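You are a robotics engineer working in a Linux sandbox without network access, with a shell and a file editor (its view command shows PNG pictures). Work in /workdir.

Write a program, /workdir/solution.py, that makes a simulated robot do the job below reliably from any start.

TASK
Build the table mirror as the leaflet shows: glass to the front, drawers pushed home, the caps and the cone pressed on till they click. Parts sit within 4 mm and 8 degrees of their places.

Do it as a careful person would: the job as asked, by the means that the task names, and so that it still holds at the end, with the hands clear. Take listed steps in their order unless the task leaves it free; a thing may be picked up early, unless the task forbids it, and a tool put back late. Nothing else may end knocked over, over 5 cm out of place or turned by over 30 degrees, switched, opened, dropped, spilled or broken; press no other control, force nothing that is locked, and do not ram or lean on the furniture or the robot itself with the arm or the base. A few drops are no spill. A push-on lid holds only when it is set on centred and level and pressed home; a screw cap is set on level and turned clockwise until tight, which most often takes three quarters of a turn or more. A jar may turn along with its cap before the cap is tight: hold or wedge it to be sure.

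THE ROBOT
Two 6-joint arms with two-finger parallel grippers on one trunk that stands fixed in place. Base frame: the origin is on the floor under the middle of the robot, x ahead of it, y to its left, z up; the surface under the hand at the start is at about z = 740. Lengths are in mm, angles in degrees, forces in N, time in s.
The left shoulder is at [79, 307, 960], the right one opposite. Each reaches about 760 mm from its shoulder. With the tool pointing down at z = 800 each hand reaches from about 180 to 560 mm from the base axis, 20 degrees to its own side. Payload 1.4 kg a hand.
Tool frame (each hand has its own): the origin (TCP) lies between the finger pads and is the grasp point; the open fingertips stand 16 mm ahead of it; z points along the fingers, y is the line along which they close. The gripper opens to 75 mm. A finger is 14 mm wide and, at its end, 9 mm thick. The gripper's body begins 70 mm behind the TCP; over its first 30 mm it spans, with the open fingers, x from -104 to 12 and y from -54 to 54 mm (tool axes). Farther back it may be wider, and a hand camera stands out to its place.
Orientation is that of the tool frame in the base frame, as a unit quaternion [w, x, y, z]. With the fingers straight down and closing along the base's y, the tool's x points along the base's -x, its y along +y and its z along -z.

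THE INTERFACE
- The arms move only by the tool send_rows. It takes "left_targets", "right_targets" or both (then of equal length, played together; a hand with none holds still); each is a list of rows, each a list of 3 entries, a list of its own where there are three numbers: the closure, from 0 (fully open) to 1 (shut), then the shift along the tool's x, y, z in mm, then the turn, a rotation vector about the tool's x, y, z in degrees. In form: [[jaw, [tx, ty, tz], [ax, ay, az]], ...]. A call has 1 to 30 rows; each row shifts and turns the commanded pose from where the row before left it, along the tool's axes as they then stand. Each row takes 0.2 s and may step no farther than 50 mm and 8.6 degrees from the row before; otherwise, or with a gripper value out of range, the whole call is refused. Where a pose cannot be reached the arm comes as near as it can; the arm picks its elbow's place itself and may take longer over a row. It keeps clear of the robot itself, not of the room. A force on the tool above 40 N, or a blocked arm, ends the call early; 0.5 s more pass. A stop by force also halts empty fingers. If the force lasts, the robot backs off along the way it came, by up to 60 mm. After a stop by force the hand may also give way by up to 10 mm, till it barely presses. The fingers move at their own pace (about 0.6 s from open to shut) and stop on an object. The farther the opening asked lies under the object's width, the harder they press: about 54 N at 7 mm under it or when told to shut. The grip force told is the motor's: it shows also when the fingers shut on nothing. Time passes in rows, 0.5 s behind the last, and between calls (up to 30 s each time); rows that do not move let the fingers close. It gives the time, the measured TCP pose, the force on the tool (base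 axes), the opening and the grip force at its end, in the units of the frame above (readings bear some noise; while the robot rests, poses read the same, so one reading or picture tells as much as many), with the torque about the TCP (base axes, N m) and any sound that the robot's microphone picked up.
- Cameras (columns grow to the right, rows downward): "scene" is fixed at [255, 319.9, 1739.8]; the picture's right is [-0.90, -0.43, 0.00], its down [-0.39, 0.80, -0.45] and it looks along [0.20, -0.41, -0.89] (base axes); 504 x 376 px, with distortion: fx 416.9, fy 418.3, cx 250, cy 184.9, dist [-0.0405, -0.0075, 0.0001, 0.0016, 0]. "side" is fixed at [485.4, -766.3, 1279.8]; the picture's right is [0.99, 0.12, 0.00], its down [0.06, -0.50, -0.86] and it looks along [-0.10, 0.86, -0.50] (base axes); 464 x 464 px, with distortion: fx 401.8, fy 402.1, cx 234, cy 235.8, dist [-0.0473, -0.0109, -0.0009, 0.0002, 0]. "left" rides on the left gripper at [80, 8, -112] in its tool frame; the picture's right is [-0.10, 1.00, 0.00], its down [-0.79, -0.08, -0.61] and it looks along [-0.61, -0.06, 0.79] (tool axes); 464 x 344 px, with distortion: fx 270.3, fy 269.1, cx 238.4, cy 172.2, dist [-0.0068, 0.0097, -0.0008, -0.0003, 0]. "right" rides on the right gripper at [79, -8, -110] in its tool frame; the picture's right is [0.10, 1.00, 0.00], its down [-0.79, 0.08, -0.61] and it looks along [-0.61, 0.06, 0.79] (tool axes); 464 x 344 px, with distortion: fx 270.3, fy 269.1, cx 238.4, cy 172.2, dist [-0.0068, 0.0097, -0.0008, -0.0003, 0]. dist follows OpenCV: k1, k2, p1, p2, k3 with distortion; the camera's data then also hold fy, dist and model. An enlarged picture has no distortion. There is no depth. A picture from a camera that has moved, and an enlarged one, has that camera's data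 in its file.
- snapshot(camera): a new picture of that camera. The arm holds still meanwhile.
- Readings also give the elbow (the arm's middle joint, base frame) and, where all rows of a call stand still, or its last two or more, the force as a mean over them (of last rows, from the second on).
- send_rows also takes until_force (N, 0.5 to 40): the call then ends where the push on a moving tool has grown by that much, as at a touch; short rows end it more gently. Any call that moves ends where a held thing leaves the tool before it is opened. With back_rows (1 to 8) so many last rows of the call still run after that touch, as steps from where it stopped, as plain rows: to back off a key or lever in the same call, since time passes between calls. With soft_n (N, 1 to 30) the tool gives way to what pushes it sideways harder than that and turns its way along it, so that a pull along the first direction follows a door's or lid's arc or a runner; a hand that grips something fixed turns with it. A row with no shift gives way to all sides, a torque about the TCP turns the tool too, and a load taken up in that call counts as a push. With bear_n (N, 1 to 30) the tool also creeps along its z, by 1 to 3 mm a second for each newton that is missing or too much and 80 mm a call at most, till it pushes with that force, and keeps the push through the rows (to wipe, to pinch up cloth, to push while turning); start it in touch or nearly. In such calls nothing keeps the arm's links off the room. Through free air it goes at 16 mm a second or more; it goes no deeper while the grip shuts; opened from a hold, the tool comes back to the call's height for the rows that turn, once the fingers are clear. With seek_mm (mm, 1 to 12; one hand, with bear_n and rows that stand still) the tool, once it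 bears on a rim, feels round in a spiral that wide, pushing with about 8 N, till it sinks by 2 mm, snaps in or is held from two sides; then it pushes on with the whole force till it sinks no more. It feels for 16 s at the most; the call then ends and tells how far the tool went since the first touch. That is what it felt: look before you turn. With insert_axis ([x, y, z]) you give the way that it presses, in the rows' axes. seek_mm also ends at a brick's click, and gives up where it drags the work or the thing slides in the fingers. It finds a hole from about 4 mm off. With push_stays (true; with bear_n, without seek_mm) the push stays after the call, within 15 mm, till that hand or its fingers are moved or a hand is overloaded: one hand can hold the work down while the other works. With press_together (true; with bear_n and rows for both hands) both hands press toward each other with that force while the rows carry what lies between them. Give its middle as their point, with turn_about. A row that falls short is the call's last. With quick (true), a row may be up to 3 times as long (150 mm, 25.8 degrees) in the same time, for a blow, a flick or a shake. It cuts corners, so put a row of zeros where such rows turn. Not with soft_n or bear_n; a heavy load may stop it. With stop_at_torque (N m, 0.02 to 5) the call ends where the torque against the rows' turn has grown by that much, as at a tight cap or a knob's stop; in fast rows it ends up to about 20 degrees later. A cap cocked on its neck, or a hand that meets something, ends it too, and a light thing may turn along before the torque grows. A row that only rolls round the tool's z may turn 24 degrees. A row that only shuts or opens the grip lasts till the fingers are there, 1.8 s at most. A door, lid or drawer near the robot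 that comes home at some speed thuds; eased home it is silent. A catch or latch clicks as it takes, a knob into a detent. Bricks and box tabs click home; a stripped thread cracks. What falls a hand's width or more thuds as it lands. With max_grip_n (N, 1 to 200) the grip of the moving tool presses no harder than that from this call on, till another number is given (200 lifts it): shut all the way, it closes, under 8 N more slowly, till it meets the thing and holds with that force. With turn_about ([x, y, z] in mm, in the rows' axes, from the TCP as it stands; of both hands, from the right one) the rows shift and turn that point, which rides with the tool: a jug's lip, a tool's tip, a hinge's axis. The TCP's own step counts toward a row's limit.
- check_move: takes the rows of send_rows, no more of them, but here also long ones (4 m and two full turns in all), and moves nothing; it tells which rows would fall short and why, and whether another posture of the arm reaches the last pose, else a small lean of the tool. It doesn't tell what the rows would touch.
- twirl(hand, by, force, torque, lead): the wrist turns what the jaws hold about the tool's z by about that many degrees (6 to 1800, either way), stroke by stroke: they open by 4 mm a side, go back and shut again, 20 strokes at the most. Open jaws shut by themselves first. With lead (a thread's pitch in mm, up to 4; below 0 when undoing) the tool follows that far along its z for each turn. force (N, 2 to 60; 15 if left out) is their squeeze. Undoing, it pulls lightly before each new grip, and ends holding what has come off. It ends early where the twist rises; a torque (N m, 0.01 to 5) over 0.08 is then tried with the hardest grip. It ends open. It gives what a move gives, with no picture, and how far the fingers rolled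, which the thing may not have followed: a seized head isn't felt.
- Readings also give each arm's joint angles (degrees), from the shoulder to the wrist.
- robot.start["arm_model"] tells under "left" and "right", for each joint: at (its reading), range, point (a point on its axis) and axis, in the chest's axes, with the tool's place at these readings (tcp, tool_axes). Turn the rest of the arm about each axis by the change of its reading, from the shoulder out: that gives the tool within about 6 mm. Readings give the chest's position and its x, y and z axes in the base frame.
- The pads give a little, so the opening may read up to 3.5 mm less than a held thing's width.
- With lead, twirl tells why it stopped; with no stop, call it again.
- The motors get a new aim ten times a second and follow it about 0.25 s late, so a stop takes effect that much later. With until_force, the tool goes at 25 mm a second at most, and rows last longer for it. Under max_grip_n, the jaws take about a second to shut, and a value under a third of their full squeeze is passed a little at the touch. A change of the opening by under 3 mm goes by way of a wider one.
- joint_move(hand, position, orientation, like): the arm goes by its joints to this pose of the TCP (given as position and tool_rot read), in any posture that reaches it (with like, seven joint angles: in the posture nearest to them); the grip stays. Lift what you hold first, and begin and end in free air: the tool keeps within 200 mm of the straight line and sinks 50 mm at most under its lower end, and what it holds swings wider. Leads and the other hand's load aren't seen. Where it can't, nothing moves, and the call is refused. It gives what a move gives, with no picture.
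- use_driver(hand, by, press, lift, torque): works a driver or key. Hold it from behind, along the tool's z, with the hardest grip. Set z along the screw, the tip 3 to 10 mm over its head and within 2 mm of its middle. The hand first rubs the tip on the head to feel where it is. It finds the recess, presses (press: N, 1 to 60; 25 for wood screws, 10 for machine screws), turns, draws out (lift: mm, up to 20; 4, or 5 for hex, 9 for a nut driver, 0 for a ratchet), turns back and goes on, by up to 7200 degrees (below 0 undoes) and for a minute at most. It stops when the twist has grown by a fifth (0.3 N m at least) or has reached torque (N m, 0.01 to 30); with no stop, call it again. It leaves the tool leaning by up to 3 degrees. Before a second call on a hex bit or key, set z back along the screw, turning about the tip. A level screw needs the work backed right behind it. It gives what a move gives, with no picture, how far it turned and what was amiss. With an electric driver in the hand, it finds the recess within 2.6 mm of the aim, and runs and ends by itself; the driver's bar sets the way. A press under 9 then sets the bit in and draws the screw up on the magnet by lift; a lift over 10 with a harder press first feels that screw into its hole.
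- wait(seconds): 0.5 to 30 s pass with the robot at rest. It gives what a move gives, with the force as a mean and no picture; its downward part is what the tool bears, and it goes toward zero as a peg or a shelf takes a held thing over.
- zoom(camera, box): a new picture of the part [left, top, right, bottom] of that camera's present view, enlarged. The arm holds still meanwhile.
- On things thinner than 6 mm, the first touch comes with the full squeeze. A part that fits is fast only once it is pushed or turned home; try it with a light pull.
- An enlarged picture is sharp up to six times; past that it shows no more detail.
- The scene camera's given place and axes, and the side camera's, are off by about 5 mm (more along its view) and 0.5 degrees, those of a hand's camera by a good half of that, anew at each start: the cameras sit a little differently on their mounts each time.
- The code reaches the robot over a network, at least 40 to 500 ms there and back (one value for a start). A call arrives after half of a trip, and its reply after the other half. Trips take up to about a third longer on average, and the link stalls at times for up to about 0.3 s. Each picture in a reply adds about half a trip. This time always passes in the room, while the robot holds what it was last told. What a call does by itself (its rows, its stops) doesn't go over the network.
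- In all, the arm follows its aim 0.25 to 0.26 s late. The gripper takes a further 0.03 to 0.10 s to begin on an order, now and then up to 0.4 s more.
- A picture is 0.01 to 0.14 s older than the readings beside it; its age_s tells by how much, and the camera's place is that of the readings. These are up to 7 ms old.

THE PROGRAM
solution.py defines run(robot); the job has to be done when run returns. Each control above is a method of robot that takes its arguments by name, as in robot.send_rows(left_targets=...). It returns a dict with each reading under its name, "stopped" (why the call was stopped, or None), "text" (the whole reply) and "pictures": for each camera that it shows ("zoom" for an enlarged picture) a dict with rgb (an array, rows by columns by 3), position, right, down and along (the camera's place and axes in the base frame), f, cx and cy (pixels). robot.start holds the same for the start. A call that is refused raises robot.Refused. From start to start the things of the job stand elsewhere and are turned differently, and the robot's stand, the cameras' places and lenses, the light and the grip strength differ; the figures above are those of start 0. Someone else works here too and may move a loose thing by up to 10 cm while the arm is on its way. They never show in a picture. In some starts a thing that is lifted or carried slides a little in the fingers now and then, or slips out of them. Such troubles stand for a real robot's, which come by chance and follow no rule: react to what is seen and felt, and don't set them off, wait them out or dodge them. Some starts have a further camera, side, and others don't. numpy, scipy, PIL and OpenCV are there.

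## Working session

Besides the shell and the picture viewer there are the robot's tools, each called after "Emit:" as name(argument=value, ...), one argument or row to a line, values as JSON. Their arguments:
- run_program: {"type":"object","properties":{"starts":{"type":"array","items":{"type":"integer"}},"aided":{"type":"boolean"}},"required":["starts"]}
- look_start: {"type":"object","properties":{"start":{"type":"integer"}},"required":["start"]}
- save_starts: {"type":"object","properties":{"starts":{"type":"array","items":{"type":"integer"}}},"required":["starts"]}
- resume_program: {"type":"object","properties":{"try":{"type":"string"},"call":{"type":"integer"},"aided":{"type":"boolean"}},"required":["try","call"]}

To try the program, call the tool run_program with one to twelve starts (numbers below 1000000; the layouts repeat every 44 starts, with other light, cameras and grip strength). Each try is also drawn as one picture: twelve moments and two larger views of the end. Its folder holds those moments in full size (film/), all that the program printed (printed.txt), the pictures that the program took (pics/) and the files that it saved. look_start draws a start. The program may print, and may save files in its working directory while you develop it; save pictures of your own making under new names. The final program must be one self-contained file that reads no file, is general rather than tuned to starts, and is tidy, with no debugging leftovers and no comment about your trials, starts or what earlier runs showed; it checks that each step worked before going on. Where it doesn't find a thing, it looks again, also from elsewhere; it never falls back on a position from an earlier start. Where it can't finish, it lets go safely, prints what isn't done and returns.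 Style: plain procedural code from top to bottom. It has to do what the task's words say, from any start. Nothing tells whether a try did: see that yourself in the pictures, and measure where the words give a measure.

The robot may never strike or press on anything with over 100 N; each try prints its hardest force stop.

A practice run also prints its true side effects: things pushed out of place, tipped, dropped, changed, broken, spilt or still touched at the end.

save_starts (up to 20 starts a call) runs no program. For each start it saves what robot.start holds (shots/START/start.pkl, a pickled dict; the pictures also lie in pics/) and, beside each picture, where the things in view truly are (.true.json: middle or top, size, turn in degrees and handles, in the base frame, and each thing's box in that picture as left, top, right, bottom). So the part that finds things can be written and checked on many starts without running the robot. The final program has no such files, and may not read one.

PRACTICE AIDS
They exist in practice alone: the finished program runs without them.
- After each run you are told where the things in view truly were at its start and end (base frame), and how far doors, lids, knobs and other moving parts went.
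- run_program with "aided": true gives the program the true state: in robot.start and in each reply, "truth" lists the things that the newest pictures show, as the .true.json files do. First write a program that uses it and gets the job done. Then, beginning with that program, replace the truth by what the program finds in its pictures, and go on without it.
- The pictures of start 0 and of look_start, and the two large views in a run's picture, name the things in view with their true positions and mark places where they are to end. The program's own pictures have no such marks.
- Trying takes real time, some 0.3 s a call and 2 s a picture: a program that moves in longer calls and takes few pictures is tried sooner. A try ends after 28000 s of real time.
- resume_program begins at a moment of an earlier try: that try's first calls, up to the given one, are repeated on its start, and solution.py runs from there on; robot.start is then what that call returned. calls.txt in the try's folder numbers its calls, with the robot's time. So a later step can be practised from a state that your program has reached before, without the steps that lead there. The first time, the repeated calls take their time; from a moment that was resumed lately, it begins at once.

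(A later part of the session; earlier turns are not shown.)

```bash
cd /workdir && cat src/plan.py
```

```text
from move import *


# ---------------------------------------------------------------- choosing hand, grip and place

DRAWER_OUT = 42.0     # how far a drawer still stands out when the fingers let go of it
CLEAR = 7.0           # how far before its seat's mouth a part is lined up
DEPTH = {'drawer': DRAWER_LENGTH - DRAWER_OUT, 'cone': 7.2, 'dish': 4.0, 'post': 22.0, 'mirror': FORK_DEPTH, 'cap': CAP_DEPTH}


def grip(at, heading, pitch, width, cost, seats=True, back=48):
    """A way to hold a part, with the pads' middle at a point of it; the hand stands back so far to look."""
    return {'G': tool_down(at, heading, pitch) @ pose((0, 0, -3)), 'pitch': pitch, 'width': width, 'cost': cost,
            'seats': seats, 'back': pose((0, 0, -back))}


def tips_of(pitch):
    """The fingers' lowest corner, from the pads' middle."""
    return apply(tool_down((0, 0, 0), 0, pitch), (7 * np.sign(pitch), 0, 13))


def grips_of(kind):
    if kind == 'chest':
        return [grip(at + (68,), heading, pitch, 22.4, abs(pitch - 10) / 30 + (heading % 180 == 0) * 0.6)
                for at in SOCKETS for heading in (0, 90, 180, 270) for pitch in (-12, 0, 12, 24, 36)]
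    if kind == 'drawer':
        return ([grip((0, 4 + pitch / 4, 21), 90, pitch, 58, abs(pitch - 30) / 20 + max(21 - pitch, 0) / 3, back=72 - pitch / 3)
                 for pitch in range(-6, 45, 6)]
                + [grip((0, y, 17), heading, pitch, 58, abs(pitch - 15) / 30 + abs(y - 45) / 60, False)
                   for y in (18, 45, 72) for heading in (90, -90) for pitch in (-12, 0, 15, 30, 40)]
                + [grip(at, heading + turn, pitch, 3, 3, False) for turn in (0, 180) for pitch in (0, 15, 30, 40)
                   for at, heading in (((0, 88.5, 24), 0), ((-27.5, 45, 24), 90), ((27.5, 45, 24), 90))])
    if kind == 'post':
        return [grip((0, 0, 66), heading, pitch, 13.8, abs(pitch - 24) / 20 + heading / 900)
                for heading in (0, 90) for pitch in (0, 12, 24, 36, 48)]
    if kind == 'mirror':
        return [grip(rot((0, side * angle, 0)) @ (0, 0, 46), 90 + 90 * side, pitch, 9.8, abs(angle) / 40 + (pitch < 0) * 0.5)
                for side in (-1, 1) for pitch, angle in ((-30, 0), (-30, -25), (-15, 0), (0, 0), (15, 0), (30, 0), (30, 25),
                                                         (45, 20), (45, 40), (56, 40))]
    tips, width = {'dish': (6.5, 44.2), 'cone': (3.5, 23.8), 'cap': (2.0, 26.6)}[kind]
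    return [grip((0, 0, tips) - tips_of(pitch) * (pitch > 25, 0, 1), 0, pitch, width, abs(pitch - 12) / 25)
            for pitch in (-12, -5, 3, 12, 22, 30, 37, 44)]


GRIPS = {kind_of(name): grips_of(kind_of(name)) for name in PARTS}


# how far up its axis a part that lies anyhow may be taken, and the directions across it, each as long as it is wide
SPANS = {'dish': ([(0, 0, 9)], circle(44, 0)), 'cone': ([(0, 0, 5)], circle(23.7, 0)), 'cap': ([(0, 0, 8)], circle(26.5, 0)),
         'post': (box((0,), (0,), (58, 16, 92)), [(13.8, 0, 0), (-13.8, 0, 0), (0, 13.8, 0), (0, -13.8, 0)]),
         'drawer': ([(0, 42, 16)], [(58, 0, 0), (-58, 0, 0), (0, 0, 31.2), (0, 0, -31.2)])}


def rough_turns(name):
    """The turns in which a part that lies anyhow may be taken, with their costs: a post swings round as the fingers close."""
    angles = np.array((0, -17, 17, -34, 34) if kind_of(name) == 'post' and lies_flat(name) else (0,))
    part, middle = PLACE[name], middle_of(*thing(name))
    return np.array([inv(part) @ motion(np.r_[0, 0, 0, angle * UP], middle) @ part for angle in angles]), (angles / 16) ** 2


def rough_grips(name):
    """The ways in reach to take a part however it lies: across it, with the fingertips just clear of what it lies on."""
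    part, ways = PLACE[name], []
    ats, spans = SPANS.get(kind_of(name), ([], []))
    for (k, at), span, pitch in product(enumerate(ats), spans, range(-40, 57, 8)):
        y, width = part[:3, :3] @ unit(span), np.linalg.norm(span)
        T = tool_down(apply(part, at), np.degrees(np.arctan2(-y[0], y[1])), pitch, np.degrees(np.arcsin(y[2])))
        T = shifted(T @ pose((0, 0, -3)), 5 * UP)
        turned_tools = part @ rough_turns(name)[0] @ inv(part) @ T
        if abs(y[2]) < 0.4 and any(np.isfinite(reach_cost(hand, [turned_tools] * 2)).any() for hand in SIDE):
            fingers = gripper_at(T, width + 20, 'hulls')[:2]
            room = min(over_ground(fingers), room_round(fingers, set(PLACE) - set(TOPS)))
            way = grip(at, 0, pitch, width, abs(pitch - 8) / 30 + 8 * abs(y[2]) + 3 * bool(k), kind_of(name) == 'post' and not k)
            ways.append(dict(way, G=inv(part) @ shifted(T, np.clip(3.5 - room, 0, 8) * UP)))
    return ways


def twins(name):
    """The turns of a part that leave it the same."""
    step = 15 if kind_of(name) in ROUND else 180 if kind_of(name) == 'post' else 360
    return np.array([pose(turn=(0, 0, yaw)) for yaw in range(0, 360, step)])


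def pick_turns(name):
    """The turns in which a part may be taken, with their costs.

    The mirror may rock into the grip; a small part may be taken aslant, and then higher up for the lower finger's sake.
    """
    leans = np.array({'mirror': (0, 5, 9, 12, 15), 'cone': (0, -10, 10), 'cap': (0, -10, 10)}.get(kind_of(name), (0,)))
    rise = 0.4 * UP * (name != 'mirror')
    turns = np.array([twin @ pose(rise * abs(lean), (lean, 0, 0)) for lean in leans for twin in twins(name)])
    return turns, np.repeat((leans / 6) ** 2, len(twins(name)))


def lift_of(name, T):
    """The shift that frees a part at pose T."""
    if name == 'mirror':
        return T[..., :3, 2] * np.where(T[..., 2, 3:] > FELT_Z + 100, FORK_DEPTH + CLEAR, 22)
    return UP * (27 if kind_of(name) == 'post' else 20) + np.clip(BY_TRUNK - T[..., :1, 3], 0, 25) * (0.8, 0, 0)


def opening(name, way):
    return min(75, way['width'] + (38 if name == 'mirror' or (kind_of(name) == 'post' and lies_flat(name)) else 20))


def along(T, shift):
    out = np.array(T)
    out[..., :3, 3] += shift
    return out


def reach_cost(hand, poses):
    """Cost of coming near the joints' limits, the trunk or the table, and of a stretched arm, which is unsteady."""
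    joints = [joints_for(hand, T) for T in poses]
    margin = np.min([margin_of(q) for q in joints], axis=0)
    stretch = np.maximum(44 - np.minimum(joints[0][..., 2], joints[1][..., 2]), 0)
    corners = np.array([ARM[hand]['mount'][:, 3], (11, -58, -62, 1), (11, 58, -62, 1), (12, 0, -30, 1)]).T
    by_trunk = tool_down((250, 60 * SIDE[hand], 790), 0, 10)
    misread = max(((by_trunk - forward(hand, joints_for(hand, by_trunk))) @ corners)[0].mean() - 3, 0)
    room = np.min([np.maximum(T[..., 0, :] @ corners - misread - (190, 176, 176, 169), T[..., 2, :] @ corners - 873).min(axis=-1)
                   for T in poses], axis=0)
    lowest = np.array([(-104, y, -68, 1) for y in (-54, 54)] + [ARM[hand]['mount'] @ (0, -13, z, 1) for z in (0, -26)]).T
    aloft = (poses[0][..., 2, :] @ lowest).min(axis=-1) > FELT_Z + 8
    cost = (np.maximum(14 - margin, 0) ** 2 + np.maximum(14 - room, 0) ** 2 + 1.5 * stretch ** 2) / 40
    return np.where((margin > 0) & (room > 0) & aloft, cost, np.inf)


def stops_of(part, way, shift):
    """Tool poses at a part's pose (or poses): holding it, with it shifted clear, and standing back from it."""
    T = part @ way['G']
    return T, along(T, shift), T @ way['back']


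def room_cost(room):
    return np.inf if room < 2.5 else max(14 - room, 0) ** 2 / 25


def out_of_sight(hand, T, spot, but):
    """Whether another thing stands between the spot and the camera of the hand at T."""
    eye = apply(T, ARM[hand]['mount'][:3, 3])
    return any(hidden_by(shape, at, eye, spot[None], grow)[0] for shape, at, grow in screens(but, 4.0))


def pick_room(hand, name, way, part):
    stops = stops_of(part, way, lift_of(name, part))
    room = min(min(room_round(hand_at(hand, T, gap), [name]), arm_room(hand, T), trunk_room(hand, T),
                   over_ground(hand_at(hand, T, 0)[2:]) - 6)
               for T, gap in zip(stops + stops[:1], (opening(name, way), way['width'], opening(name, way), way['width'])))
    return min(room, 6) if out_of_sight(hand, stops[2], stops[0][:3, 3], [name]) else room


def place_room(hand, name, way, part, shift, onto):
    stops, shape, own = stops_of(part, way, shift), shape_of(name), body_of(name)
    hands = [hand_at(hand, T, min(75, way['width'] + 10)) for T in stops]
    room = min(min(room_round(pieces[2:], own), arm_room(hand, T, own), trunk_room(hand, T), over_ground(pieces[2:]) - 6,
                   room_round(pieces[:2], own + onto), room_round(pieces[:2], own) + 7 * bool(onto))
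               for T, pieces in zip(stops, hands))
    holders = onto + list(SEATED) if onto else ['stand'] * (name == 'mirror')
    room = min(room, room_round([(shape, part), (shape, along(part, shift))], own + holders))
    screened = out_of_sight(hand, stops[1], part[:3, 3] + shift, own + ['chest', 'post 1', 'post 2'] * bool(onto))
    return min(room, 4) if screened else room


def reach_table(parts, shift, ways):
    """Cost of reaching each pose of a part with each hand and grip."""
    return np.array([[reach_cost(hand, stops_of(parts, way, shift)) for way in ways] for hand in SIDE])


def plan_carry(name, goals, costs, shift, onto=(), then=None, rough=False):
    """The best hand, grip, turn to take the part in and goal to bring it to (along -shift), or None.

    then gives a further cost for a goal; it is asked only about the promising ones.
    After troubles, chance has a say, so that the same one is not met again.
    """
    in_hand, rough = HELD.get('name') == name, rough or lies_flat(name)
    ways = [HELD['way']] if in_hand else rough_grips(name) if rough else GRIPS[kind_of(name)]
    ways = [way for way in ways if way['seats'] or not onto]
    if not ways or not len(goals):
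        return None
    if in_hand:
        turns, taking = [np.eye(4)], np.array([[[0.0 if hand == HELD['hand'] else np.inf]] for hand in SIDE])
    else:
        turns, turn_costs = rough_turns(name) if rough else pick_turns(name)
        starts = PLACE[name] @ turns
        taking = reach_table(starts, lift_of(name, starts), ways) + turn_costs + [[way['cost']] for way in ways]
        taking += np.random.default_rng(JOB['troubles']).random(taking.shape) * min(JOB['troubles'], 3)
    leaving = reach_table(goals, shift, ways) + costs
    checked, asked = set(), []
    while len(checked) < (1200 if rough else 400):
        total = taking.min(axis=2) + leaving.min(axis=2)
        h, w = np.unravel_index(total.argmin(), total.shape)
        hand, i, j = list(SIDE)[h], taking[h, w].argmin(), leaving[h, w].argmin()
        if np.isinf(total[h, w]):
            break
        if not in_hand and ('take', h, w, i) not in checked:
            checked.add(('take', h, w, i))
            taking[h, w, i] += room_cost(pick_room(hand, name, ways[w], starts[i]))
        elif ('leave', h, w, j) not in checked:
            checked.add(('leave', h, w, j))
            leaving[h, w, j] += room_cost(place_room(hand, name, ways[w], goals[j], shift, list(onto)))
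        elif then and j not in asked:
            asked.append(j)
            further = max(then(goals[j]) - costs[j] - 1.5, 0)
            leaving[:, :, alike(goals, goals[j], 0.1, 35)] += min(further, 5)
            leaving[:, :, j] += max(further - 5, 0)
            if len(asked) == 15:
                leaving[:, :, np.setdiff1d(np.arange(len(goals)), asked)] = np.inf
        else:
            return {'hand': hand, 'way': ways[w], 'turn': turns[i], 'goal': goals[j], 'cost': total[h, w]}
    return None


def free_room(name, poses, but=(), outline_pts=None):
    """How far a part at each pose would lie from the other things; below 0 where it is off the board."""
    cell, corner, board = 3.0, np.array([-420.0, -330.0]), inv(PLACE['board'])
    free = np.ones((220, 280), np.uint8)
    for other in PLACE:
        if other not in ('board', name, *but):
            pts = (apply(board @ PLACE[other], shape_of(other)['corners'])[:, :2] - corner) / cell
            cv2.fillConvexPoly(free, cv2.convexHull(pts.round().astype(np.int32)), 0)
    distance = np.minimum(cv2.distanceTransform(free, cv2.DIST_L2, 5), 300) * cell
    own = shape_of(name)['probes'] if outline_pts is None else outline_pts
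    own = own[np.unique(np.round(apply(poses[0], own)[:, :2] / 12), axis=0, return_index=True)[1]]
    pts = ((board @ poses)[:, :2] @ np.c_[own, np.ones(len(own))].T).transpose(0, 2, 1)
    i, j = np.clip((pts - corner) / cell, 0, (279, 219)).round().astype(int).transpose(2, 0, 1)
    off_board = (np.abs(pts) > (294, 144)).any(axis=(1, 2))
    return np.where(off_board & (outline_pts is None), -1, distance[j, i].min(axis=1))


def board_poses(step, yaws):
    spots = box(np.arange(-270, 271, step), np.arange(-120, 121, step), (0,))
    return PLACE['board'] @ np.array([pose(p, (0, 0, yaw)) for p in spots for yaw in yaws])


LANE = box(np.linspace(-110, 110, 20), np.linspace(-175, 55, 20), (0,))     # what the work needs round the chest


def lane_of(chest):
    return apply(chest, LANE)


def entry_of(name, seat):
    """Where the hand lets go of a part that goes to this seat, and the shift that has it clear of the seat."""
    clear = DEPTH[kind_of(name)] + CLEAR
    return (seat @ pose((0, -DRAWER_OUT - BAY_SUNK, 3)), FRONT * clear) if name in DRAWERS else (seat, UP * clear)


def work_costs(chests):
    """Cost of reaching all the open seats for each pose of the chest."""
    total = 0
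    for name in [name for name in PARTS[1:] if name not in SEATED and name in PLACE]:
        ways = [way for way in GRIPS[kind_of(name)] if way['seats']]
        turns, turn_costs = pick_turns(name)
        starts = PLACE[name] @ turns
        taking = (reach_table(starts, lift_of(name, starts), ways) + turn_costs).min(axis=2)
        if kind_of(name) not in STAND_SEATS or lies_flat(name):
            taking = np.minimum(taking, 5)
        entry, shift = entry_of(name, seats_of(name)[-name.endswith('2')])
        goals = chests[:, None] @ entry @ twins(name)[::1 + (kind_of(name) in ROUND)]
        leaving = reach_table(goals, chests[:, None, :3, :3] @ shift, ways).min(axis=3)
        total = total + np.minimum((leaving + (taking + [way['cost'] for way in ways])[:, :, None]).min(axis=(0, 1)), 60)
    return total


def askew(poses):
    """Cost of facing away from the robot."""
    return 3 * (1 + poses[:, 1, 0]) + 25 * np.maximum(poses[:, 1, 0] + 0.45, 0)


def chest_costs(poses, least_room, extra=0):
    """How ill each pose of the chest suits the work: all seats should be in easy reach, with room in front."""
    room = free_room('chest', poses, ['dish', *SEATED])
    by_drawers = free_room('chest', poses, [name for name in PLACE if name not in DRAWERS or name in SEATED])
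    lane = free_room('chest', poses, ['dish', *DRAWERS, *SEATED], LANE)
    in_front = sum(free_room('chest', poses, [n for n in PLACE if n != name or n in SEATED], LANE) < 3 for name in DRAWERS)
    costs = np.where(room < least_room, np.inf, np.maximum(22 - room, 0) ** 2 / 40 + np.maximum(45 - by_drawers, 0) ** 2 / 100
                     + (lane < 3) * 5 + 2 * in_front ** 2 + askew(poses) + extra
                     + np.maximum(210 - poses[:, 0] @ (0, -185, 0, 1), 0) ** 2 / 40 * (not DONE >= set(DRAWERS)))
    chosen = np.argsort(costs)[:min(500, np.isfinite(costs).sum())]
    work = np.full(len(poses), np.inf)
    work[chosen] = work_costs(poses[chosen])
    return costs + work


def push_poses():
    """Poses, in a drawer's frame, in which the shut fingers touch its knob, with their costs."""
    poses, costs = [], []
    for aside, pitch, lean in [(0, 54, 0), *box((-90, -65, 65, 90), (0, 18, 34), (0, 15, 30))]:
        G = pose((0, 0, 17), (lean, 0, 0)) @ tool_down((0, 0, 0), 90 + aside, pitch) @ pose((0, 0, -11))
        poses.append(shifted(G, (0, -13 - apply(G, box((-7, 7), (-10, 10), (7, 15)))[:, 1].max(), 0)))
        costs.append(abs(lean - 15) / 40)
    return np.array(poses), np.array(costs)


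PUSHES, PUSH_COSTS = push_poses()


def plan_push(name, per_degree=0.0):
    """The least cost of pushing a drawer home, with the hand and its pose for that; the way there may count too."""
    stops = [PLACE['chest'] @ seats_of(name)[0] @ along(PUSHES, (0, 3, 0))] + [PLACE[name] @ along(PUSHES, (0, -14, z)) for z in (0, 25)]
    costs = np.array([reach_cost(hand, stops) + per_degree * np.abs(joints_for(hand, stops[1]) - read_joints(hand)).max(axis=1)
                      for hand in SIDE]) + PUSH_COSTS
    best = np.inf, None, None
    for h, k in zip(*np.unravel_index(np.argsort(costs, axis=None), costs.shape)):
        hand = list(SIDE)[h]
        if costs[h, k] < best[0] and room_round(hand_at(hand, stops[0][k], 0), [name]) > 1.5:
            room = min(min(room_round(hand_at(hand, T, 0)[2:]), trunk_room(hand, T), arm_room(hand, T),
                           over_ground(hand_at(hand, T, 0)[2:]) - 6,
                           room_round(hand_at(hand, T, 0)[:2], ['chest', name, *SEATED])) for T in np.array(stops)[:, k])
            best = min(best, (costs[h, k] + room_cost(room), hand, PUSHES[k]), key=lambda option: option[0])
    return best


def crowding(chest):
    """What the stand and the small parts add to the cost of bringing the drawers to a chest at this pose."""
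    places, total = dict(PLACE), 0
    for name in ['dish', *DRAWERS, *SEATED]:
        PLACE.pop(name, None)
    PLACE['chest'], ways = chest, [way for way in GRIPS['drawer'] if way['seats']]
    for name in [name for name in DRAWERS if name not in SEATED]:
        entry, shift = entry_of(name, seats_of(name)[0])
        goal, shift, best = chest @ entry, chest[:3, :3] @ shift, 60
        costs = reach_table(goal[None], shift, ways)[..., 0] + [way['cost'] for way in ways]
        for h, w in zip(*np.unravel_index(np.argsort(costs, axis=None), costs.shape)):
            if costs[h, w] < best - 0.5:
                best = min(best, costs[h, w] + room_cost(place_room(list(SIDE)[h], name, ways[w], goal, shift, ['chest'])))
        total += best - min(costs.min(), 60)
    PLACE.update(places)
    return total


def chest_places():
    """Poses for the chest on the board, with their costs; places that have proved cramped, or are by a fallen part, cost more."""
    poses = board_poses(12, range(-60, 61, 10))
    distances = (np.linalg.norm(poses[:, :2, 3] - middle_of(*thing(name))[:2] + (40, 0), axis=1) for name in filter(lies_flat, PLACE))
    costs = chest_costs(poses, 5, sum(np.maximum(260 - distance, 0) / 6 for distance in distances)
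                        + sum(12 * alike(poses, cramped, 0.3, 40) for cramped in JOB['tight']))
    asked = np.zeros(len(poses), bool)
    for _ in range(25):
        if asked[costs.argmin()]:
            break
        near = alike(poses, poses[costs.argmin()], 0.1, 18) & ~asked
        costs[near] += crowding(poses[costs.argmin()])
        asked |= near
    return poses[asked], costs[asked]


def whereabouts(name):
    return held_pose() if HELD.get('name') == name else PLACE[name]


def hemmed_in(spots):
    """Cost of putting a part near the trunk, where few grips are left to take it again."""
    return np.maximum(BY_TRUNK + 50 - spots[:, 0], 0) / 5


def spare_poses(name, avoid=None):
    """Free poses for putting a part by, on the board or in the stand, with their costs."""
    kind = kind_of(name)
    if kind == 'mirror':
        poses = PLACE['stand'] @ STAND_SEATS[kind][0] @ np.array([np.eye(4), ABOUT]) if 'stand' in PLACE else np.zeros((0, 4, 4))
        room = np.array([room_round([(shape_of(name), T)], [name, 'stand']) for T in poses])
    else:
        poses = board_poses(30, (0,) if kind in ROUND else range(0, 360, 30))
        room = free_room(name, poses, SEATED if name == 'chest' else ())
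    middles = (poses @ np.r_[shape_of(name)['middle'], 1])[:, :3]
    costs = np.maximum(30 - room, 0) ** 2 / 100 + np.linalg.norm(middles - middle_of(shape_of(name), whereabouts(name)), axis=1) / 150
    costs += hemmed_in(middles)
    if avoid is not None and kind != 'mirror':
        outside = np.abs((avoid - middles[:, None]) @ poses[:, :3, :2]) - shape_of(name)['half'][:2]
        costs += np.clip(22 - outside.max(axis=2).min(axis=1), 0, 40) / 2
    keep = room > 8
    return (poses[keep][:, None] @ twins(name)).reshape(-1, 4, 4), np.repeat(costs[keep], len(twins(name)))


RIGHTS_ITSELF = {'drawer': 42, 'dish': 45, 'cone': 24, 'cap': 30}     # the tilt from which a part falls back on its foot


def plan_rescue(name):
    """A plan to put a part by as upright as can be; else across the arm's reach, where the wrist can right it next."""
    shape, now, safe = shape_of(name), whereabouts(name), RIGHTS_ITSELF.get(kind_of(name), 0)
    tilt, flank, goals, costs = tilt_of(now), 112 if kind_of(name) == 'cap' else 100, [], []
    options = {(min(angle, tilt), tuple(unit(np.cross(now[:3, 2], UP) + 0.05 * now[:3, 0]))) for angle in (0, safe / 2, safe, flank, 180)}
    if tilt > 160 and kind_of(name) in ROUND:
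        options = [(flank + more, s * np.cross(UP, toward_shoulder(hand, now))) for more in (-10, 2) for s in (-1, 1) for hand in SIDE]
    for left, axis in options:
        T = pose(turn=(tilt - left) * np.array(axis)) @ now
        T = shifted(T, -np.r_[middle_of(shape, T)[:2], apply(T, shape['corners'])[:, 2].min()])
        poses = board_poses(40, range(0, 360, 15)) @ T
        room = free_room(name, poses)
        poses, room = poses[room > 15], room[room > 15]
        outward = poses[:, :2, 3] - np.c_[np.full(len(poses), BASE_X), np.sign(poses[:, 1, 3]) * BASE_Y]
        reach, lengthwise = np.linalg.norm(outward, axis=1), np.abs(np.sum(unit(outward) * poses[:, :2, 2], axis=1))
        goals.append(poses)
        costs.append(np.maximum(60 - room, 0) ** 2 / 400 + np.abs(reach - 380) / 60 + hemmed_in(poses[:, :3, 3])
                     + (left / 15 if left <= safe else 10 + left / 30 + 6 * lengthwise))
    return plan_carry(name, np.vstack(goals), np.concatenate(costs), 20 * UP, rough=True)


def plan_detour(name, goals, costs, shift, onto=()):
    """A plan to put the part by where it can be taken again for one of the goals."""
    poses, spare_costs = spare_poses(name)
    if not len(poses) or lies_flat(name):
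        return None
    ways = [way for way in GRIPS[kind_of(name)] if way['seats'] or not onto]
    onward = (reach_table(goals, shift, ways) + costs).min(axis=2) + [way['cost'] for way in ways]
    onward = (reach_table(poses, lift_of(name, poses), ways) + onward[:, :, None]).min(axis=(0, 1))
    if kind_of(name) in ROUND:
        onward = np.repeat(onward.reshape(-1, len(twins(name))).min(axis=1), len(twins(name)))

    def then(spot):
        places, held = dict(PLACE), dict(HELD)
        PLACE[name] = spot
        HELD.clear()
        plan = plan_carry(name, goals, costs, shift, onto)
        PLACE.pop(name)
        PLACE.update(places)
        HELD.update(held)
        return plan['cost'] + spare_costs[np.abs(poses - spot).sum(axis=(1, 2)).argmin()] if plan else np.inf

    return plan_carry(name, poses, spare_costs + onward, 20 * UP, then=then)
```

```bash
cd /workdir && cat src/job.py
```

```text
from plan import *

MOST_TROUBLES = 12

# ---------------------------------------------------------------- getting to know the table

def loose():
    """The things that should lie on the table, the big ones first."""
    names = ['chest', *DRAWERS, 'stand', 'mirror', 'post 1', 'post 2', 'dish', 'cone', 'cap 1', 'cap 2']
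    return [name for name in names if name not in SEATED and name != HELD.get('name')]


def survey():
    """Park the arms and find the things with the fixed cameras."""
    park_both()
    names = loose()
    for camera in [camera for camera in ('scene', 'side') if camera in JOB['robot'].start['pictures']]:
        view = overview(camera) if names else None
        if view is not None:
            take_stock(view, names)
            note_elbow_room()
        names = [name for name in names if name not in PLACE]
    if 'board' not in PLACE:
        raise Trouble('the felt board is not found')


def calibrate(hand):
    """Learn where the hand and its camera truly are from looks at the board."""
    s, cov, good = SIDE[hand], None, 0
    park(OTHER[hand])
    for x, y, heading, gap in ((190, -20, 15, 75), (70, -40, 55, 52), (170, -60, -20, 75), (120, 0, 35, 75), (220, -70, 0, 75)):
        T = viewpoint(hand, apply(PLACE['board'], (-s * x, y, 20)), (310, 340, 280), [-s * heading], (6, 16, 26))
        if T is None:
            continue
        ARM[hand]['gap'] = gap
        travel(hand, T)
        if good < 2:
            cov = tune_mount(hand, cov)
        good += look(hand) == 'found'
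        if good == 3:
            ARM[hand]['tuned'] = True
            return
    raise Trouble(f'the {hand} camera cannot make out the board')


def require(*names):
    """Search with the hands' cameras for those of the things that the fixed cameras do not show."""
    for hand, s in SIDE.items():
        for x, y, heading in ((0, -60, 30), (0, 110, 50), (200, 110, 0), (200, -70, 0), (330, 0, -45), (-130, 0, 70)):
            missing = [name for name in names if name not in PLACE and name != HELD.get('name')]
            if not missing:
                return
            T = viewpoint(hand, apply(PLACE['board'], (-s * x, y, 0)), (300, 360), -s * (heading + np.array([0, 25, -25])))
            if T is not None and HELD.get('hand', hand) == hand:
                go_to_look(hand, T)
                if look(hand) == 'found':
                    take_stock(JOB['views'][0], missing)
                    note_elbow_room()
    missing = [name for name in names if name not in PLACE and name != HELD.get('name')]
    if missing:
        PHANTOMS.clear()
        raise Trouble('not found: ' + ', '.join(missing))


def views_round(spot, headings, count):
    """Hands and poses for looking at a spot from different sides; the hand that is out already comes first."""
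    hands, views = sorted(SIDE, key=lambda hand: -np.abs(read_joints(hand) - PARKED).max()), []
    for heading in headings:
        poses = ((hand, viewpoint(hand, spot, (260, 310, 380), heading + np.array([0, 12, -12]), (12, 24, 0, 36))) for hand in hands)
        views += [view for view in poses if view[1] is not None][:1]
        if len(views) == count:
            break
    return views


def go_to_look(hand, T):
    park(OTHER[hand])
    ARM[hand]['gap'] = 75
    travel(hand, T)


def examine(name):
    """Look closely, from two sides, at how a part lies."""
    spot, views = middle_of(*thing(name)), []
    for hand, T in views_round(spot, (30, -30, 70, -70, 0, 110, -110), 4):
        if len(views) < 2 and not out_of_sight(hand, T, spot, [name]):
            go_to_look(hand, T)
            if look(hand, near=spot + (shape_of(name)['radius'] + 12) * box((-0.8, 0.8), (-0.8, 0.8), (-0.5, 0.5))) == 'found':
                views.append(JOB['views'][-1])
    UNSURE.discard(name)
    if views:
        seek(views, name, [(spot, UP)], True)
    if name not in PLACE:
        PHANTOMS.append(spot)
        raise Trouble(f'the {name} is not where it seemed to be')


# ---------------------------------------------------------------- taking and putting down

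# the corners with which a part enters its seat
LEADING = {'drawer': box((-29, 29), (DRAWER_LENGTH,), (0, 31)), 'post': square((0, 0), 7, (0, 22)),
           'mirror': box((-80, 80), (0,), (-TAB_HALF,))}


def take(name, plan, lift=None):
    hand, way = plan['hand'], plan['way']

    def stops():
        part = PLACE[name] @ plan['turn']
        return stops_of(part, way, lift_of(name, part) if lift is None else lift)

    park(OTHER[hand])
    ARM[hand]['gap'] = opening(name, way)
    for _ in range(4):
        travel(hand, stops()[2])
        verdict = look(hand, name, apply(stops()[0], box((-25, 25), (-35, 35), (-15, 15))), True)
        if verdict != 'found' and JOB.get('missed') != name:
            JOB['missed'] = name
            UNSURE.update({name} - {'chest'})
            raise Trouble(f'the {name} is not seen where it was')
        if np.less(gap_between(tool_pose(hand), stops()[2]), (9, 5)).all():
            break
    JOB['missed'] = None
    if reach_cost(hand, stops()) > plan['cost'] + 5:
        raise Trouble(f'the {name} lies too far out for this grip')
    ARM[hand]['way out'] = stops()[2]
    met = slide(hand, stops()[2] @ pose((0, 0, 3)), stops()[0] @ pose((0, 0, -7)), step=8, until_force=18)
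    if not met:
        look(hand, name)
    held, lifted, _ = stops()
    if met or not move_to(hand, held, 5):
        UNSURE.update({name} - {'chest'})
        raise Trouble(f'the hand met something on its way to the {name}')
    play(hand, [[1.0, [0, 0, 0], [0, 0, 0]]], max_grip_n=60 if name == 'chest' else 40)
    if not max(way['width'] - 5.5, 1.0) < read_gap(hand) < way['width'] + (4 if name == 'mirror' else 2.5):
        PHANTOMS.extend([middle_of(*thing(name))] * (verdict != 'found'))
        forget(name)
        raise Trouble(f'the fingers did not close on the {name}')
    off = inv(tool_pose(hand)) @ held
    off = pose(off[:3, 3] * (1, 0, 1), rotvec(off) * (0, 1, 0))
    HELD.update(hand=hand, name=name, T=off @ inv(way['G']), taken=off @ inv(way['G']), way=way)
    forget(name)
    ARM[hand]['way out'] = lifted
    slide(hand, lifted, step=7)


def see_place(onto, near=()):
    """Look at the held part and its place; the chest is watched by the free hand too, whose view is the wider."""
    hand, place = HELD['hand'], 'chest' if onto else 'stand' if HELD['name'] == 'mirror' else 'board'
    unwatched = bool(onto) and look(OTHER[hand], 'chest', anew=True) != 'found'
    if look(hand, place, near, unwatched) != 'found' and unwatched:
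        raise Trouble(f"the place for the {HELD['name']} is not where it was")
    if onto and len(near) and not unwatched:
        look_across(OTHER[hand], near)


def approach(goal, shift, onto=()):
    """Bring the held part before its goal, along -shift; goal gives the part's pose from what is known at the time."""
    hand, name = HELD['hand'], HELD['name']

    def tool():
        return shifted(goal(), shift + 6 * unit(shift)) @ inv(HELD['T'])

    park(OTHER[hand])
    travel(hand, stand_off(hand, tool()))
    if onto:
        watch(tool())
    see_place(onto)
    if (np.isinf(reach_cost(hand, stops_of(goal(), HELD['way'], shift)))
            or place_room(hand, name, HELD['way'], goal(), shift, list(onto)) < 0):
        raise Trouble(f'the {name} cannot be put there as it lies in the fingers')
    travel(hand, tool())


def line_up(goal, shift, spots, onto=(), rough=False):
    """Hold the part clear of its goal by the shift, and correct by sight till these spots of it are true."""
    hand, out = HELD['hand'], unit(shift)
    for tries in range(4):
        see_place(onto, np.vstack([apply(goal(), spots), apply(held_pose(), spots)]))
        T = shifted(goal(), shift) @ inv(HELD['T'])
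        ARM[hand]['way out'] = shifted(T, 3 * out)
        off = np.linalg.norm(np.cross(apply(held_pose(), spots) - apply(goal(), spots), out), axis=1).max()
        if tries == 3 or (off < 1.3 and tries) or (off < 3 and rough):
            return
        slide(hand, shifted(T, 3 * out), shifted(T, -2 * out), step=3)


def insert(part, shift, beyond, limit, radius):
    """Ease the held part to this pose, and so far beyond, circling at the mouth so that it does not catch there.

    A part that bears on a rim from above skids away from the shoulder, so the circle draws toward that.
    Ends where the arm stays behind by more than the limit; gives the way that the part has still to go.
    """
    hand, T, out = HELD['hand'], part @ inv(HELD['T']), unit(shift)
    depth = np.linalg.norm(shift) - CLEAR
    u, inward = unit(np.cross(out, (1, 2, 3))), out[2] * toward_shoulder(hand, T)
    stops = [shifted(T, out * (depth + 2 - 6.5 * s) + inward * max(0.4, 3 * s - 1.2)
                     + radius * min(1, 6 * s, 6 - 6 * s) * (u * np.cos(19 * s) + np.cross(out, u) * np.sin(19 * s)))
             for s in np.linspace(0, 1, 22)]
    for left in np.linspace(max(depth - 7, -beyond), -beyond, 1 + int(np.ceil(max(depth - 9, 0) / 16))):
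        lag = -push(hand, *stops, shifted(T, left * out)) @ out
        stops = []
        if lag > limit:
            break
    return left + lag


def hook_in(part):
    """Set the held dish into its ring: one edge first, along to the wall, then level. Gives the way still to go."""
    hand, T = HELD['hand'], part @ inv(HELD['T'])

    def tipped(toward, angle, shift, height):
        edge = part[:3, 3] + 22 * toward
        return motion(np.r_[shift * toward + height * UP, angle * np.cross(UP, toward)], edge) @ T

    ahead = unit(np.cross(T[:3, 1], UP))
    toward = max(ahead, -ahead, key=lambda way: margin_of(joints_for(hand, tipped(way, 9, -4, 2))))
    path = ((9, -4, 8), (9, -4, 1), (9, 3.5, 1), (3, 3, 0.5), (0, 1.5, -1.5))
    return -1.5 - push(hand, *(tipped(toward, *stop) for stop in path), step=5)[2]


def let_go():
    """Take the push off the part, open the fingers and stand back."""
    hand, way = HELD['hand'], HELD['way']
    if ARM[hand].get('aim') is not None:
        slide(hand, tool_pose(hand), step=2)
    HELD.clear()
    ARM[hand]['way out'] = tool_pose(hand) @ way['back']
    set_gap(hand, way['width'] + 10)
    slide(hand, ARM[hand]['way out'], step=9)


def stand_mirror(seat, lift):
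    """Ease the held mirror back into this seat of the stand; gives its pose there."""
    for aside in np.outer((0, 0, 1.5, -1.5), FRONT):
        line_up(lambda: PLACE['stand'] @ shifted(seat, aside), lift, LEADING['mirror'])
        if insert(PLACE['stand'] @ shifted(seat, aside), lift, 1.5, 5, 1.5) < 7:
            return PLACE['stand'] @ seat
        slide(HELD['hand'], ARM[HELD['hand']]['way out'], step=4)
    raise Trouble('the mirror does not go back into the stand')


def put_down(goal):
    hand, name, lift = HELD['hand'], HELD['name'], lift_of(HELD['name'], goal)
    approach(lambda: goal, lift)
    if name == 'mirror':
        goal = stand_mirror(inv(PLACE['stand']) @ goal, lift)
    else:
        low = shifted(goal, max(2 - over_ground(hand_at(hand, goal @ inv(HELD['T']), read_gap(hand))[:2]), 0) * UP)
        line_up(lambda: low, lift, shape_of(name)['corners'], rough=True)
        push(hand, shifted(low, 0.8 * lift) @ inv(HELD['T']), shifted(low, -1.5 * UP) @ inv(HELD['T']))
    let_go()
    PLACE[name] = goal
    settle_on(name, goal, leeway(name, 2, 2) + spread(0, 0, 1, 0.5, 0.5, 0))
    if tilt_of(goal) > 3:
        examine(name)
    elif look(hand, name, apply(goal, shape_of(name)['corners']), True) in ('gone', 'unclear'):
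        raise Trouble(f'the {name} does not stand where it was put')


def put_by(name, avoid=None):
    """Put a part, which may be in the hand already, at a free place and facing the robot as far as may be."""
    if HELD and HELD['name'] != name:
        put_by(HELD['name'], avoid)
    goals, costs = spare_poses(name, avoid)
    plan = None if lies_flat(name) else plan_carry(name, goals, costs + askew(goals) * (kind_of(name) not in ROUND), 20 * UP)
    plan = plan or (plan_rescue(name) if name != 'chest' else None)
    if plan is None:
        JOB['cramped'] = True
        raise Trouble(f'the {name} cannot be put by')
    if not HELD:
        take(name, plan)
    put_down(plan['goal'])


def fetch(name, goals, costs, shift, onto=()):
    """Take a part so that it can be brought to one of the goals, putting it by on the way if need be."""
    if HELD and HELD['name'] != name:
        put_by(HELD['name'], lane_of(PLACE['chest']) if onto else None)
    for detours in range(5):
        plan = plan_carry(name, goals, costs, shift, onto)
        awkward = plan is None or (plan['cost'] > np.min(costs) + 7 and not detours)
        detour = plan_detour(name, goals, costs, shift, onto) if awkward else None
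        if detour and (plan is None or detour['cost'] + 2 < plan['cost']):
            plan = detour
        if plan is None and (lies_flat(name) or not detours and (HELD or kind_of(name) not in STAND_SEATS)):
            put_by(name)
            continue
        if plan is None:
            break
        if not HELD:
            take(name, plan)
        if plan is not detour:
            return plan['goal']
        put_down(plan['goal'])
    JOB['cramped'] = bool(onto)
    raise Trouble(f'the {name} cannot be brought to its place')


# ---------------------------------------------------------------- checking the parts on the chest

SURE = 0.45     # the score from which one view of a part is enough
# how a part may lie off its seat (spreads along and about the chest's axes)
PLAY = {'drawer': (0.7, 4, 0.25, 0.3, 0.3, 0.7), 'cone': (2, 2, 2, 3, 3, 0.01), 'dish': (2, 2, 1.5, 4, 4, 0.01),
        'post': (1, 1, 3, 1.5, 1.5, 1), 'mirror': (4, 0.8, 1.5, 2, 1, 0.7), 'cap': (2, 2, 2.5, 3, 3, 0.01)}
# how far off its seat it may be seen
GOOD_ENOUGH = {'drawer': (4, 2, 4), 'cone': (4, 4, 5), 'dish': (3.5, 3.5, 3), 'post': (4, 4, 4),
               'mirror': (2.5, 5, 5), 'cap': (4.5, 4.5, 6)}


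def seat_near(name, at):
    """The seat for a part that is nearest to this pose on the chest."""
    seats = [seat @ turn for seat in seats_of(name) for turn in twins(name)]
    return min(seats, key=lambda seat: sum(gap_between(seat, at)))


def settled(name, at):
    """The seat of a part that was measured at this pose; the mirror and the drawers keep what they have of their play."""
    seat = seat_near(name, at)
    free = {'mirror': (1, 0, 0), 'drawer': (0, at[1, 3] < seat[1, 3], 0)}.get(kind_of(name), 0)
    return shifted(seat, (at - seat)[:3, 3] * free)


def sits_well(name, at):
    seat = seat_near(name, at)
    off = middle_of(shape_of(name), at) - middle_of(shape_of(name), seat)
    if name in DRAWERS and off[1] > 0:     # it cannot have passed its stop
        off[1] /= 3
    turn = tilt_of(at) if kind_of(name) in ROUND else gap_between(seat, at)[1]
    return np.linalg.norm(off / GOOD_ENOUGH[kind_of(name)]) < 1 and turn < 6


def inspect(names, hand=None):
    """See that the parts sit as they should, from where the hand is or else from other sides.

    Those that do count as done; the others stay where they are seen, or are lost.
    """
    best, absent = dict.fromkeys(names, (0, None)), set()
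    headings = yaw_of(PLACE['chest']) + np.array([90, 55, 125, 20, 160, -90, -55, -125, -10, -170])
    for hand, T in [(hand, None)] * bool(hand) + views_round(apply(PLACE['chest'], (0, 0, 80)), headings, 3):
        unsure = [name for name, (score, at) in best.items() if score < SURE or not sits_well(name, at)]
        if not unsure:
            break
        if T is not None:
            go_to_look(hand, T)
        near = np.vstack([apply(PLACE[name], shape_of(name)['corners']) for name in unsure])
        verdict = look(hand, 'chest', near, True)
        if verdict == 'gone' and T is not None:
            raise Trouble('the chest is not where it was')
        for name in unsure * (verdict == 'found'):
            at, score, plain = measure(name, SEATED[name], spread(*PLAY[kind_of(name)]))
            if score > SURE and kind_of(name) == 'post' and name not in DONE:
                check_fork(name, PLACE['chest'] @ at)
            if score > max(best[name][0], FOUND):
                best[name] = score, at
            elif plain:
                absent.add(name)
    for name, (score, at) in best.items():
        if at is None and name in absent:
            unseat(name)
        elif at is None or sits_well(name, at):
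            set_on_chest(name, SEATED[name] if at is None else settled(name, at))
            DONE.add(name)
        else:
            set_on_chest(name, at)
            DONE.discard(name)
    amiss = [name for name in names if name not in DONE]
    if amiss:
        raise Trouble('not well seated: ' + ', '.join(amiss))


# ---------------------------------------------------------------- the leaflet's steps

def lying_at(spots, names, margin):
    """Those of the loose parts that lie within a margin of the spots."""
    return [name for name in names if name in PLACE and name not in SEATED
            and np.linalg.norm(spots[:, None, :2] - apply(PLACE[name], shape_of(name)['probes'])[:, :2], axis=2).min() < margin]


def clear_trunk():
    """Put by what lies close to the trunk, and first what stands where the hand must lean out for that."""
    for name in [name for name in loose() if name in PLACE and middle_of(*thing(name))[0] < BY_TRUNK]:
        room = middle_of(*thing(name)) + box(range(0, 161, 10), range(-50, 51, 10), (0,))
        for other in lying_at(room, [other for other in ('chest', *DRAWERS) if other != name], 12):
            put_by(other, room)
        put_by(name)


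def set_chest():
    """Stand the chest where the work on it is easy, with the dish out of the way; elsewhere, if it was cramped."""
    cramped = JOB.pop('cramped', False)
    clear_trunk()
    for name in lying_at(lane_of(PLACE['chest']), DRAWERS, 9)[:cramped * (JOB['troubles'] % 2)]:
        return put_by(name, lane_of(PLACE['chest']))
    JOB['tight'] += [PLACE['chest']] * cramped
    poses, costs = chest_places()
    present = np.inf if tilt_of(PLACE['chest']) > 2 or cramped else chest_costs(PLACE['chest'][None], -1)[0] + crowding(PLACE['chest'])
    stays = present <= costs.min() + (20 if SEATED else 4)
    best = PLACE['chest'] if stays else poses[costs.argmin()]
    for name in lying_at(lane_of(best), ['dish'], 22):
        put_by(name, lane_of(best))
    if not stays:
        near = alike(poses, best, 0.2, 25) & (costs < costs.min() + 3)
        JOB['tight'].append(best)     # unless the chest gets there
        put_down(fetch('chest', poses[near], costs[near], 20 * UP))
        JOB['tight'].pop()


def went_in(name, part, shift, attempt):
    """Try to put the held part in its seat; a cap or the cone is pressed on till it clicks."""
    hand, kind = HELD['hand'], kind_of(name)
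    JOB['heard'] = ''
    if kind == 'drawer':
        room = min(distance_between(finger, thing('chest')) for finger in hand_at(hand, part @ inv(HELD['T']), 58)[:2])
        return insert(part, shift, np.clip(1.2 * room - 3, -6, 8), 2.8 + 0.4 * attempt, 1.6) < 9
    if kind == 'dish':
        return hook_in(part) < 1.3 + attempt
    left = insert(part, shift, 1.5, 4, min(1.6 + 0.5 * attempt, 3) if kind != 'mirror' else 0.4)
    if kind in ('post', 'mirror'):
        return left < 7
    for press in (3.5, 5.5, 7.5, 9.5):
        if left < DEPTH[kind] - 2 and 'snap' not in JOB['heard']:
            push(hand, shifted(part, -press * UP) @ inv(HELD['T']))
    return 'snap' in JOB['heard'] or (left < 2.5 and attempt > 0)


def slide_mirror(hand, x):
    """Slide the held mirror, which is so far off the middle, along its tabs."""
    if abs(x) > 0.7:
        move_to(hand, shifted(tool_pose(hand), 1.5 * UP - x * PLACE['chest'][:3, 0]), 1.5, 0.8)


def bring(name, seat):
    """Fetch a part, put it in its seat and let go of it; gives the hand that did so."""
    kind = kind_of(name)
    spots = LEADING.get(kind, circle(shape_of(name)['half'][0], 0, n=8))
    onto = ['chest'] + [n for n in SEATED if kind in ('mirror', 'cap') and kind_of(n) in ('post', 'mirror') and n != name]
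    unseat(name)
    entry, shift = entry_of(name, seat)
    goals = PLACE['chest'] @ entry @ twins(name)
    goal = fetch(name, goals, np.zeros(len(goals)), PLACE['chest'][:3, :3] @ shift, onto)
    entry = entry @ twins(name)[np.abs(goals - goal).sum(axis=(1, 2)).argmin()]
    hand = HELD['hand']
    closing = unit((inv(PLACE['chest']) @ goal @ inv(HELD['T']))[:3, 1] * (1, 1, 0))
    across = {'drawer': (1, 0, 0), 'mirror': (-1, 0, 0)}.get(kind, closing)
    other = unit(np.cross(shift, across))
    approach(lambda: PLACE['chest'] @ entry, PLACE['chest'][:3, :3] @ shift, onto)
    for attempt, (a, b) in enumerate([(0, 0), (0, 0), (0, 2), (0, -2), (1.5, 0), (-1.5, 0), (0, 4), (0, -4)]):
        aside = pose(a * np.array(across) + b * other * (0.6 if kind == 'drawer' else 1))
        line_up(lambda: PLACE['chest'] @ aside @ entry, PLACE['chest'][:3, :3] @ shift, spots, onto)
        if attempt and name != 'mirror' and gap_between(HELD['taken'], HELD['T'])[1] > 12:     # wrenched round in the fingers
            break
        if went_in(name, PLACE['chest'] @ aside @ entry, PLACE['chest'][:3, :3] @ shift, attempt):
            if name == 'mirror':
                see_place(onto, apply(held_pose(), spots))
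                slide_mirror(hand, (inv(PLACE['chest']) @ held_pose())[0, 3])
            at = inv(PLACE['chest']) @ held_pose()
            set_on_chest(name, shifted(seat, (0, (at - seat)[1, 3], 0)) if kind == 'drawer' else entry)
            let_go()
            if kind in ('cone', 'cap') and JOB['heard'].rfind('snap') <= JOB['heard'].rfind('pop'):
                raise Trouble(f'the {name} has not clicked on')
            return hand
        slide(hand, ARM[hand]['way out'], step=4)
    put_by(name)
    raise Trouble(f'the {name} does not go into its seat')


def see_drawer(hand, name):
    """Measure a drawer that stands out of its bay."""
    if look(hand, 'chest', apply(PLACE[name], box((-36, 36), (-15, 25), (0, 40))), True) != 'found':
        raise Trouble('the chest is not where it was')
    at, score, _ = measure(name, SEATED[name], spread(0.8, 5, 1.5, 3, 0.4, 0.8))
    if score < FOUND:
        unseat(name)
        raise Trouble(f'the {name} is not seen in its bay')
    set_on_chest(name, at)


def push_home(name):
    """Push a drawer by its knob to its stop; the light chest may give way a little."""
    home = seats_of(name)[0]
    cost, hand, G = plan_push(name, 0.02)
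    if np.isinf(cost):
        JOB['cramped'] = True
        raise Trouble(f'the {name} cannot be reached to push it home')
    park(OTHER[hand])
    ARM[hand]['gap'] = 0
    travel(hand, PLACE[name] @ shifted(G, (0, -20, 22)))
    if look(hand, 'chest', anew=True) in ('gone', 'unclear'):
        raise Trouble('the chest is not where it was')
    ARM[hand]['way out'] = PLACE[name] @ shifted(G, (0, -20, 22))
    slide(hand, PLACE[name] @ shifted(G, (0, -14, 0)), step=6)
    move_to(hand, PLACE[name] @ shifted(G, (0, -7, 0)), 4)
    out = max((home - SEATED[name])[1, 3], 0)
    for y in np.linspace(-out, 5 + min(JOB['troubles'], 2), int(out / 20) + 2)[1:]:
        if push(hand, PLACE['chest'] @ home @ shifted(G, (0, y, 0))) @ PLACE['chest'][:3, 1] > 7:
            break
    set_on_chest(name, home)
    slide(hand, PLACE[name] @ shifted(G, (0, -14, 0)), PLACE[name] @ shifted(G, (0, -20, 22)), step=6)


def in_bay(name):
    """Whether a drawer lies deep enough in its bay to be pushed home."""
    at = inv(PLACE['chest'] @ seats_of(name)[0]) @ PLACE[name]
    return abs(at[0, 3]) < 5 and -62 < at[1, 3] < 4 and abs(at[2, 3]) < 11 and np.linalg.norm(rotvec(at)) < 14


def fit_drawer(name):
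    if name not in SEATED:
        see_drawer(bring(name, seats_of(name)[0]), name)
    push_home(name)
    inspect([name])


def centre_mirror():
    """Slide the mirror along its tabs to the middle."""
    seat, x = seats_of('mirror')[0], SEATED['mirror'][0, 3]
    unseat('mirror')
    plan = plan_carry('mirror', (PLACE['chest'] @ seat)[None], 0, UP, ['chest', *SEATED])
    if plan is None:
        raise Trouble('the mirror cannot be reached')
    take('mirror', dict(plan, turn=np.eye(4)), 0.5 * UP)
    slide_mirror(plan['hand'], x)
    set_on_chest('mirror', seat)
    let_go()


def fit_mirror():
    seat = seats_of('mirror')[0]
    off = (inv(PLACE['chest']) @ PLACE['mirror'] - seat)[:3] if 'mirror' in PLACE else np.inf
    if (np.abs(off) < [(0.2, 0.2, 0.2, 13), (0.2, 0.2, 0.2, 4), (0.2, 0.2, 0.2, 4)]).all():
        set_on_chest('mirror', inv(PLACE['chest']) @ PLACE['mirror'])
        centre_mirror()
    else:
        bring('mirror', seat)
    inspect(['mirror'])


def waiting(kind):
    return [name for name in PARTS if kind_of(name) == kind and name not in DONE]


def vacant(kind):
    """The seats for this kind of part in which none is done."""
    taken = [SEATED[name][0, 3] for name in DONE if kind_of(name) == kind]
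    return [seat for seat in SEATS[kind] if all(abs(x - seat[0, 3]) > 30 for x in taken)]


def bother(name, seat):
    """How ill it suits to go on with this part and seat.

    What is begun comes first, then what has fallen, then what is easy;
    but the farther socket comes before the nearer, whose post would bar the way.
    """
    if name == HELD.get('name') or (name in SEATED and gap_between(SEATED[name], seat)[0] < 60):
        return -1000.0
    if lies_flat(name):
        return -500.0
    if kind_of(name) in ROUND:
        return np.linalg.norm((PLACE[name] - PLACE['chest'] @ seat)[:2, 3])
    entry, shift = entry_of(name, seat)
    errand = name, PLACE['chest'] @ entry @ twins(name), 0, PLACE['chest'][:3, :3] @ shift, ['chest']
    plan = plan_carry(*errand) or plan_detour(*errand)
    cost = plan['cost'] if plan else 1000
    return cost - (kind_of(name) == 'post') * np.linalg.norm(apply(PLACE['chest'], seat[:3, 3]) - PLACE.get('stand', seat)[:3, 3]) / 10


def next_step():
    """Do the first step of the leaflet that is still open; tells whether there was one."""
    kind = next((kind for kind in ('drawer', 'cone', 'dish', 'post', 'mirror', 'cap') if waiting(kind)), None)
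    if HELD.get('name') == 'chest':
        put_by('chest')
    require('chest', *waiting(kind))
    for name in sorted(UNSURE & set(PLACE)):
        examine(name)
    for name in DRAWERS:
        if name in PLACE and name not in SEATED and in_bay(name):
            set_on_chest(name, inv(PLACE['chest']) @ PLACE[name])
    if waiting('post') and set(SEATED) <= DONE | set(DRAWERS) and JOB.pop('chest unset', False):
        set_chest()
    elif kind == 'drawer':
        fit_drawer(min(waiting(kind), key=lambda name: bother(name, seats_of(name)[0])))
    elif kind == 'mirror':
        fit_mirror()
    elif kind:
        name, seat = min(((name, seat) for name in waiting(kind) for seat in vacant(kind)), key=lambda pair: bother(*pair))
        inspect([name], bring(name, seat))
    else:
        inspect(PARTS[1:])
    return kind is not None


def recover():
    """Get the hands out of the way and take a new look at everything."""
    command('wait', seconds=1.0)
    if HELD and not still_held():
        HELD.clear()
    for hand in SIDE:
        way_out = ARM[hand].pop('way out', None)
        if way_out is not None:
            set_gap(hand, ARM[hand]['gap'])
            slide(hand, way_out, step=6)
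        if np.abs(read_joints(hand) - PARKED).max() > 4 and tool_pose(hand)[2, 3] < 960:
            slide(hand, raised(hand, tool_pose(hand), np.clip(990 - tool_pose(hand)[2, 3], 0, 90)), step=10)
    survey()
    for hand in SIDE:
        if not ARM[hand].get('tuned'):
            calibrate(hand)
    JOB['chest unset'] = True


def lay_down():
    """Lower what is held, however it lies in the fingers, on to the freest place in reach, and let go of it."""
    hand, name = HELD['hand'], HELD['name']
    corners = apply(held_pose(), shape_of(name)['corners'])
    parts = np.array([shifted(held_pose(), spot - np.r_[corners.mean(axis=0)[:2], corners[:, 2].min()])
                      for spot in board_poses(20, (0,))[:, :3, 3]])
    tools = parts @ inv(HELD['T'])
    T = tools[(reach_cost(hand, [tools, along(tools, 30 * UP)]) - np.minimum(free_room(name, parts), 50)).argmin()]
    travel(hand, shifted(T, 30 * UP))
    slide(hand, shifted(T, -2 * UP), step=3, until_force=8)
    let_go()


def wind_up():
    """Put down what is still held and take the hands away."""
    for action in (recover, lambda: HELD and put_by(HELD['name']), lambda: HELD and lay_down(), recover):
        try:
            action()
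        except SETBACKS as trouble:
            print('Trouble:', trouble)


def run(robot):
    cv2.setNumThreads(1)
    begin(robot)
    most_done = 0
    while JOB['troubles'] < MOST_TROUBLES:
        try:
            recover()
            while next_step():
                if len(DONE) > most_done:
                    most_done, JOB['troubles'] = len(DONE), 0
            park_both()
            print('The mirror is built.')
            return
        except SETBACKS as trouble:
            print('Trouble:', trouble)
            JOB['troubles'] += 1
    wind_up()
    print('Not done:', ', '.join(name for name in PARTS[1:] if name not in DONE) or 'the last check')
```

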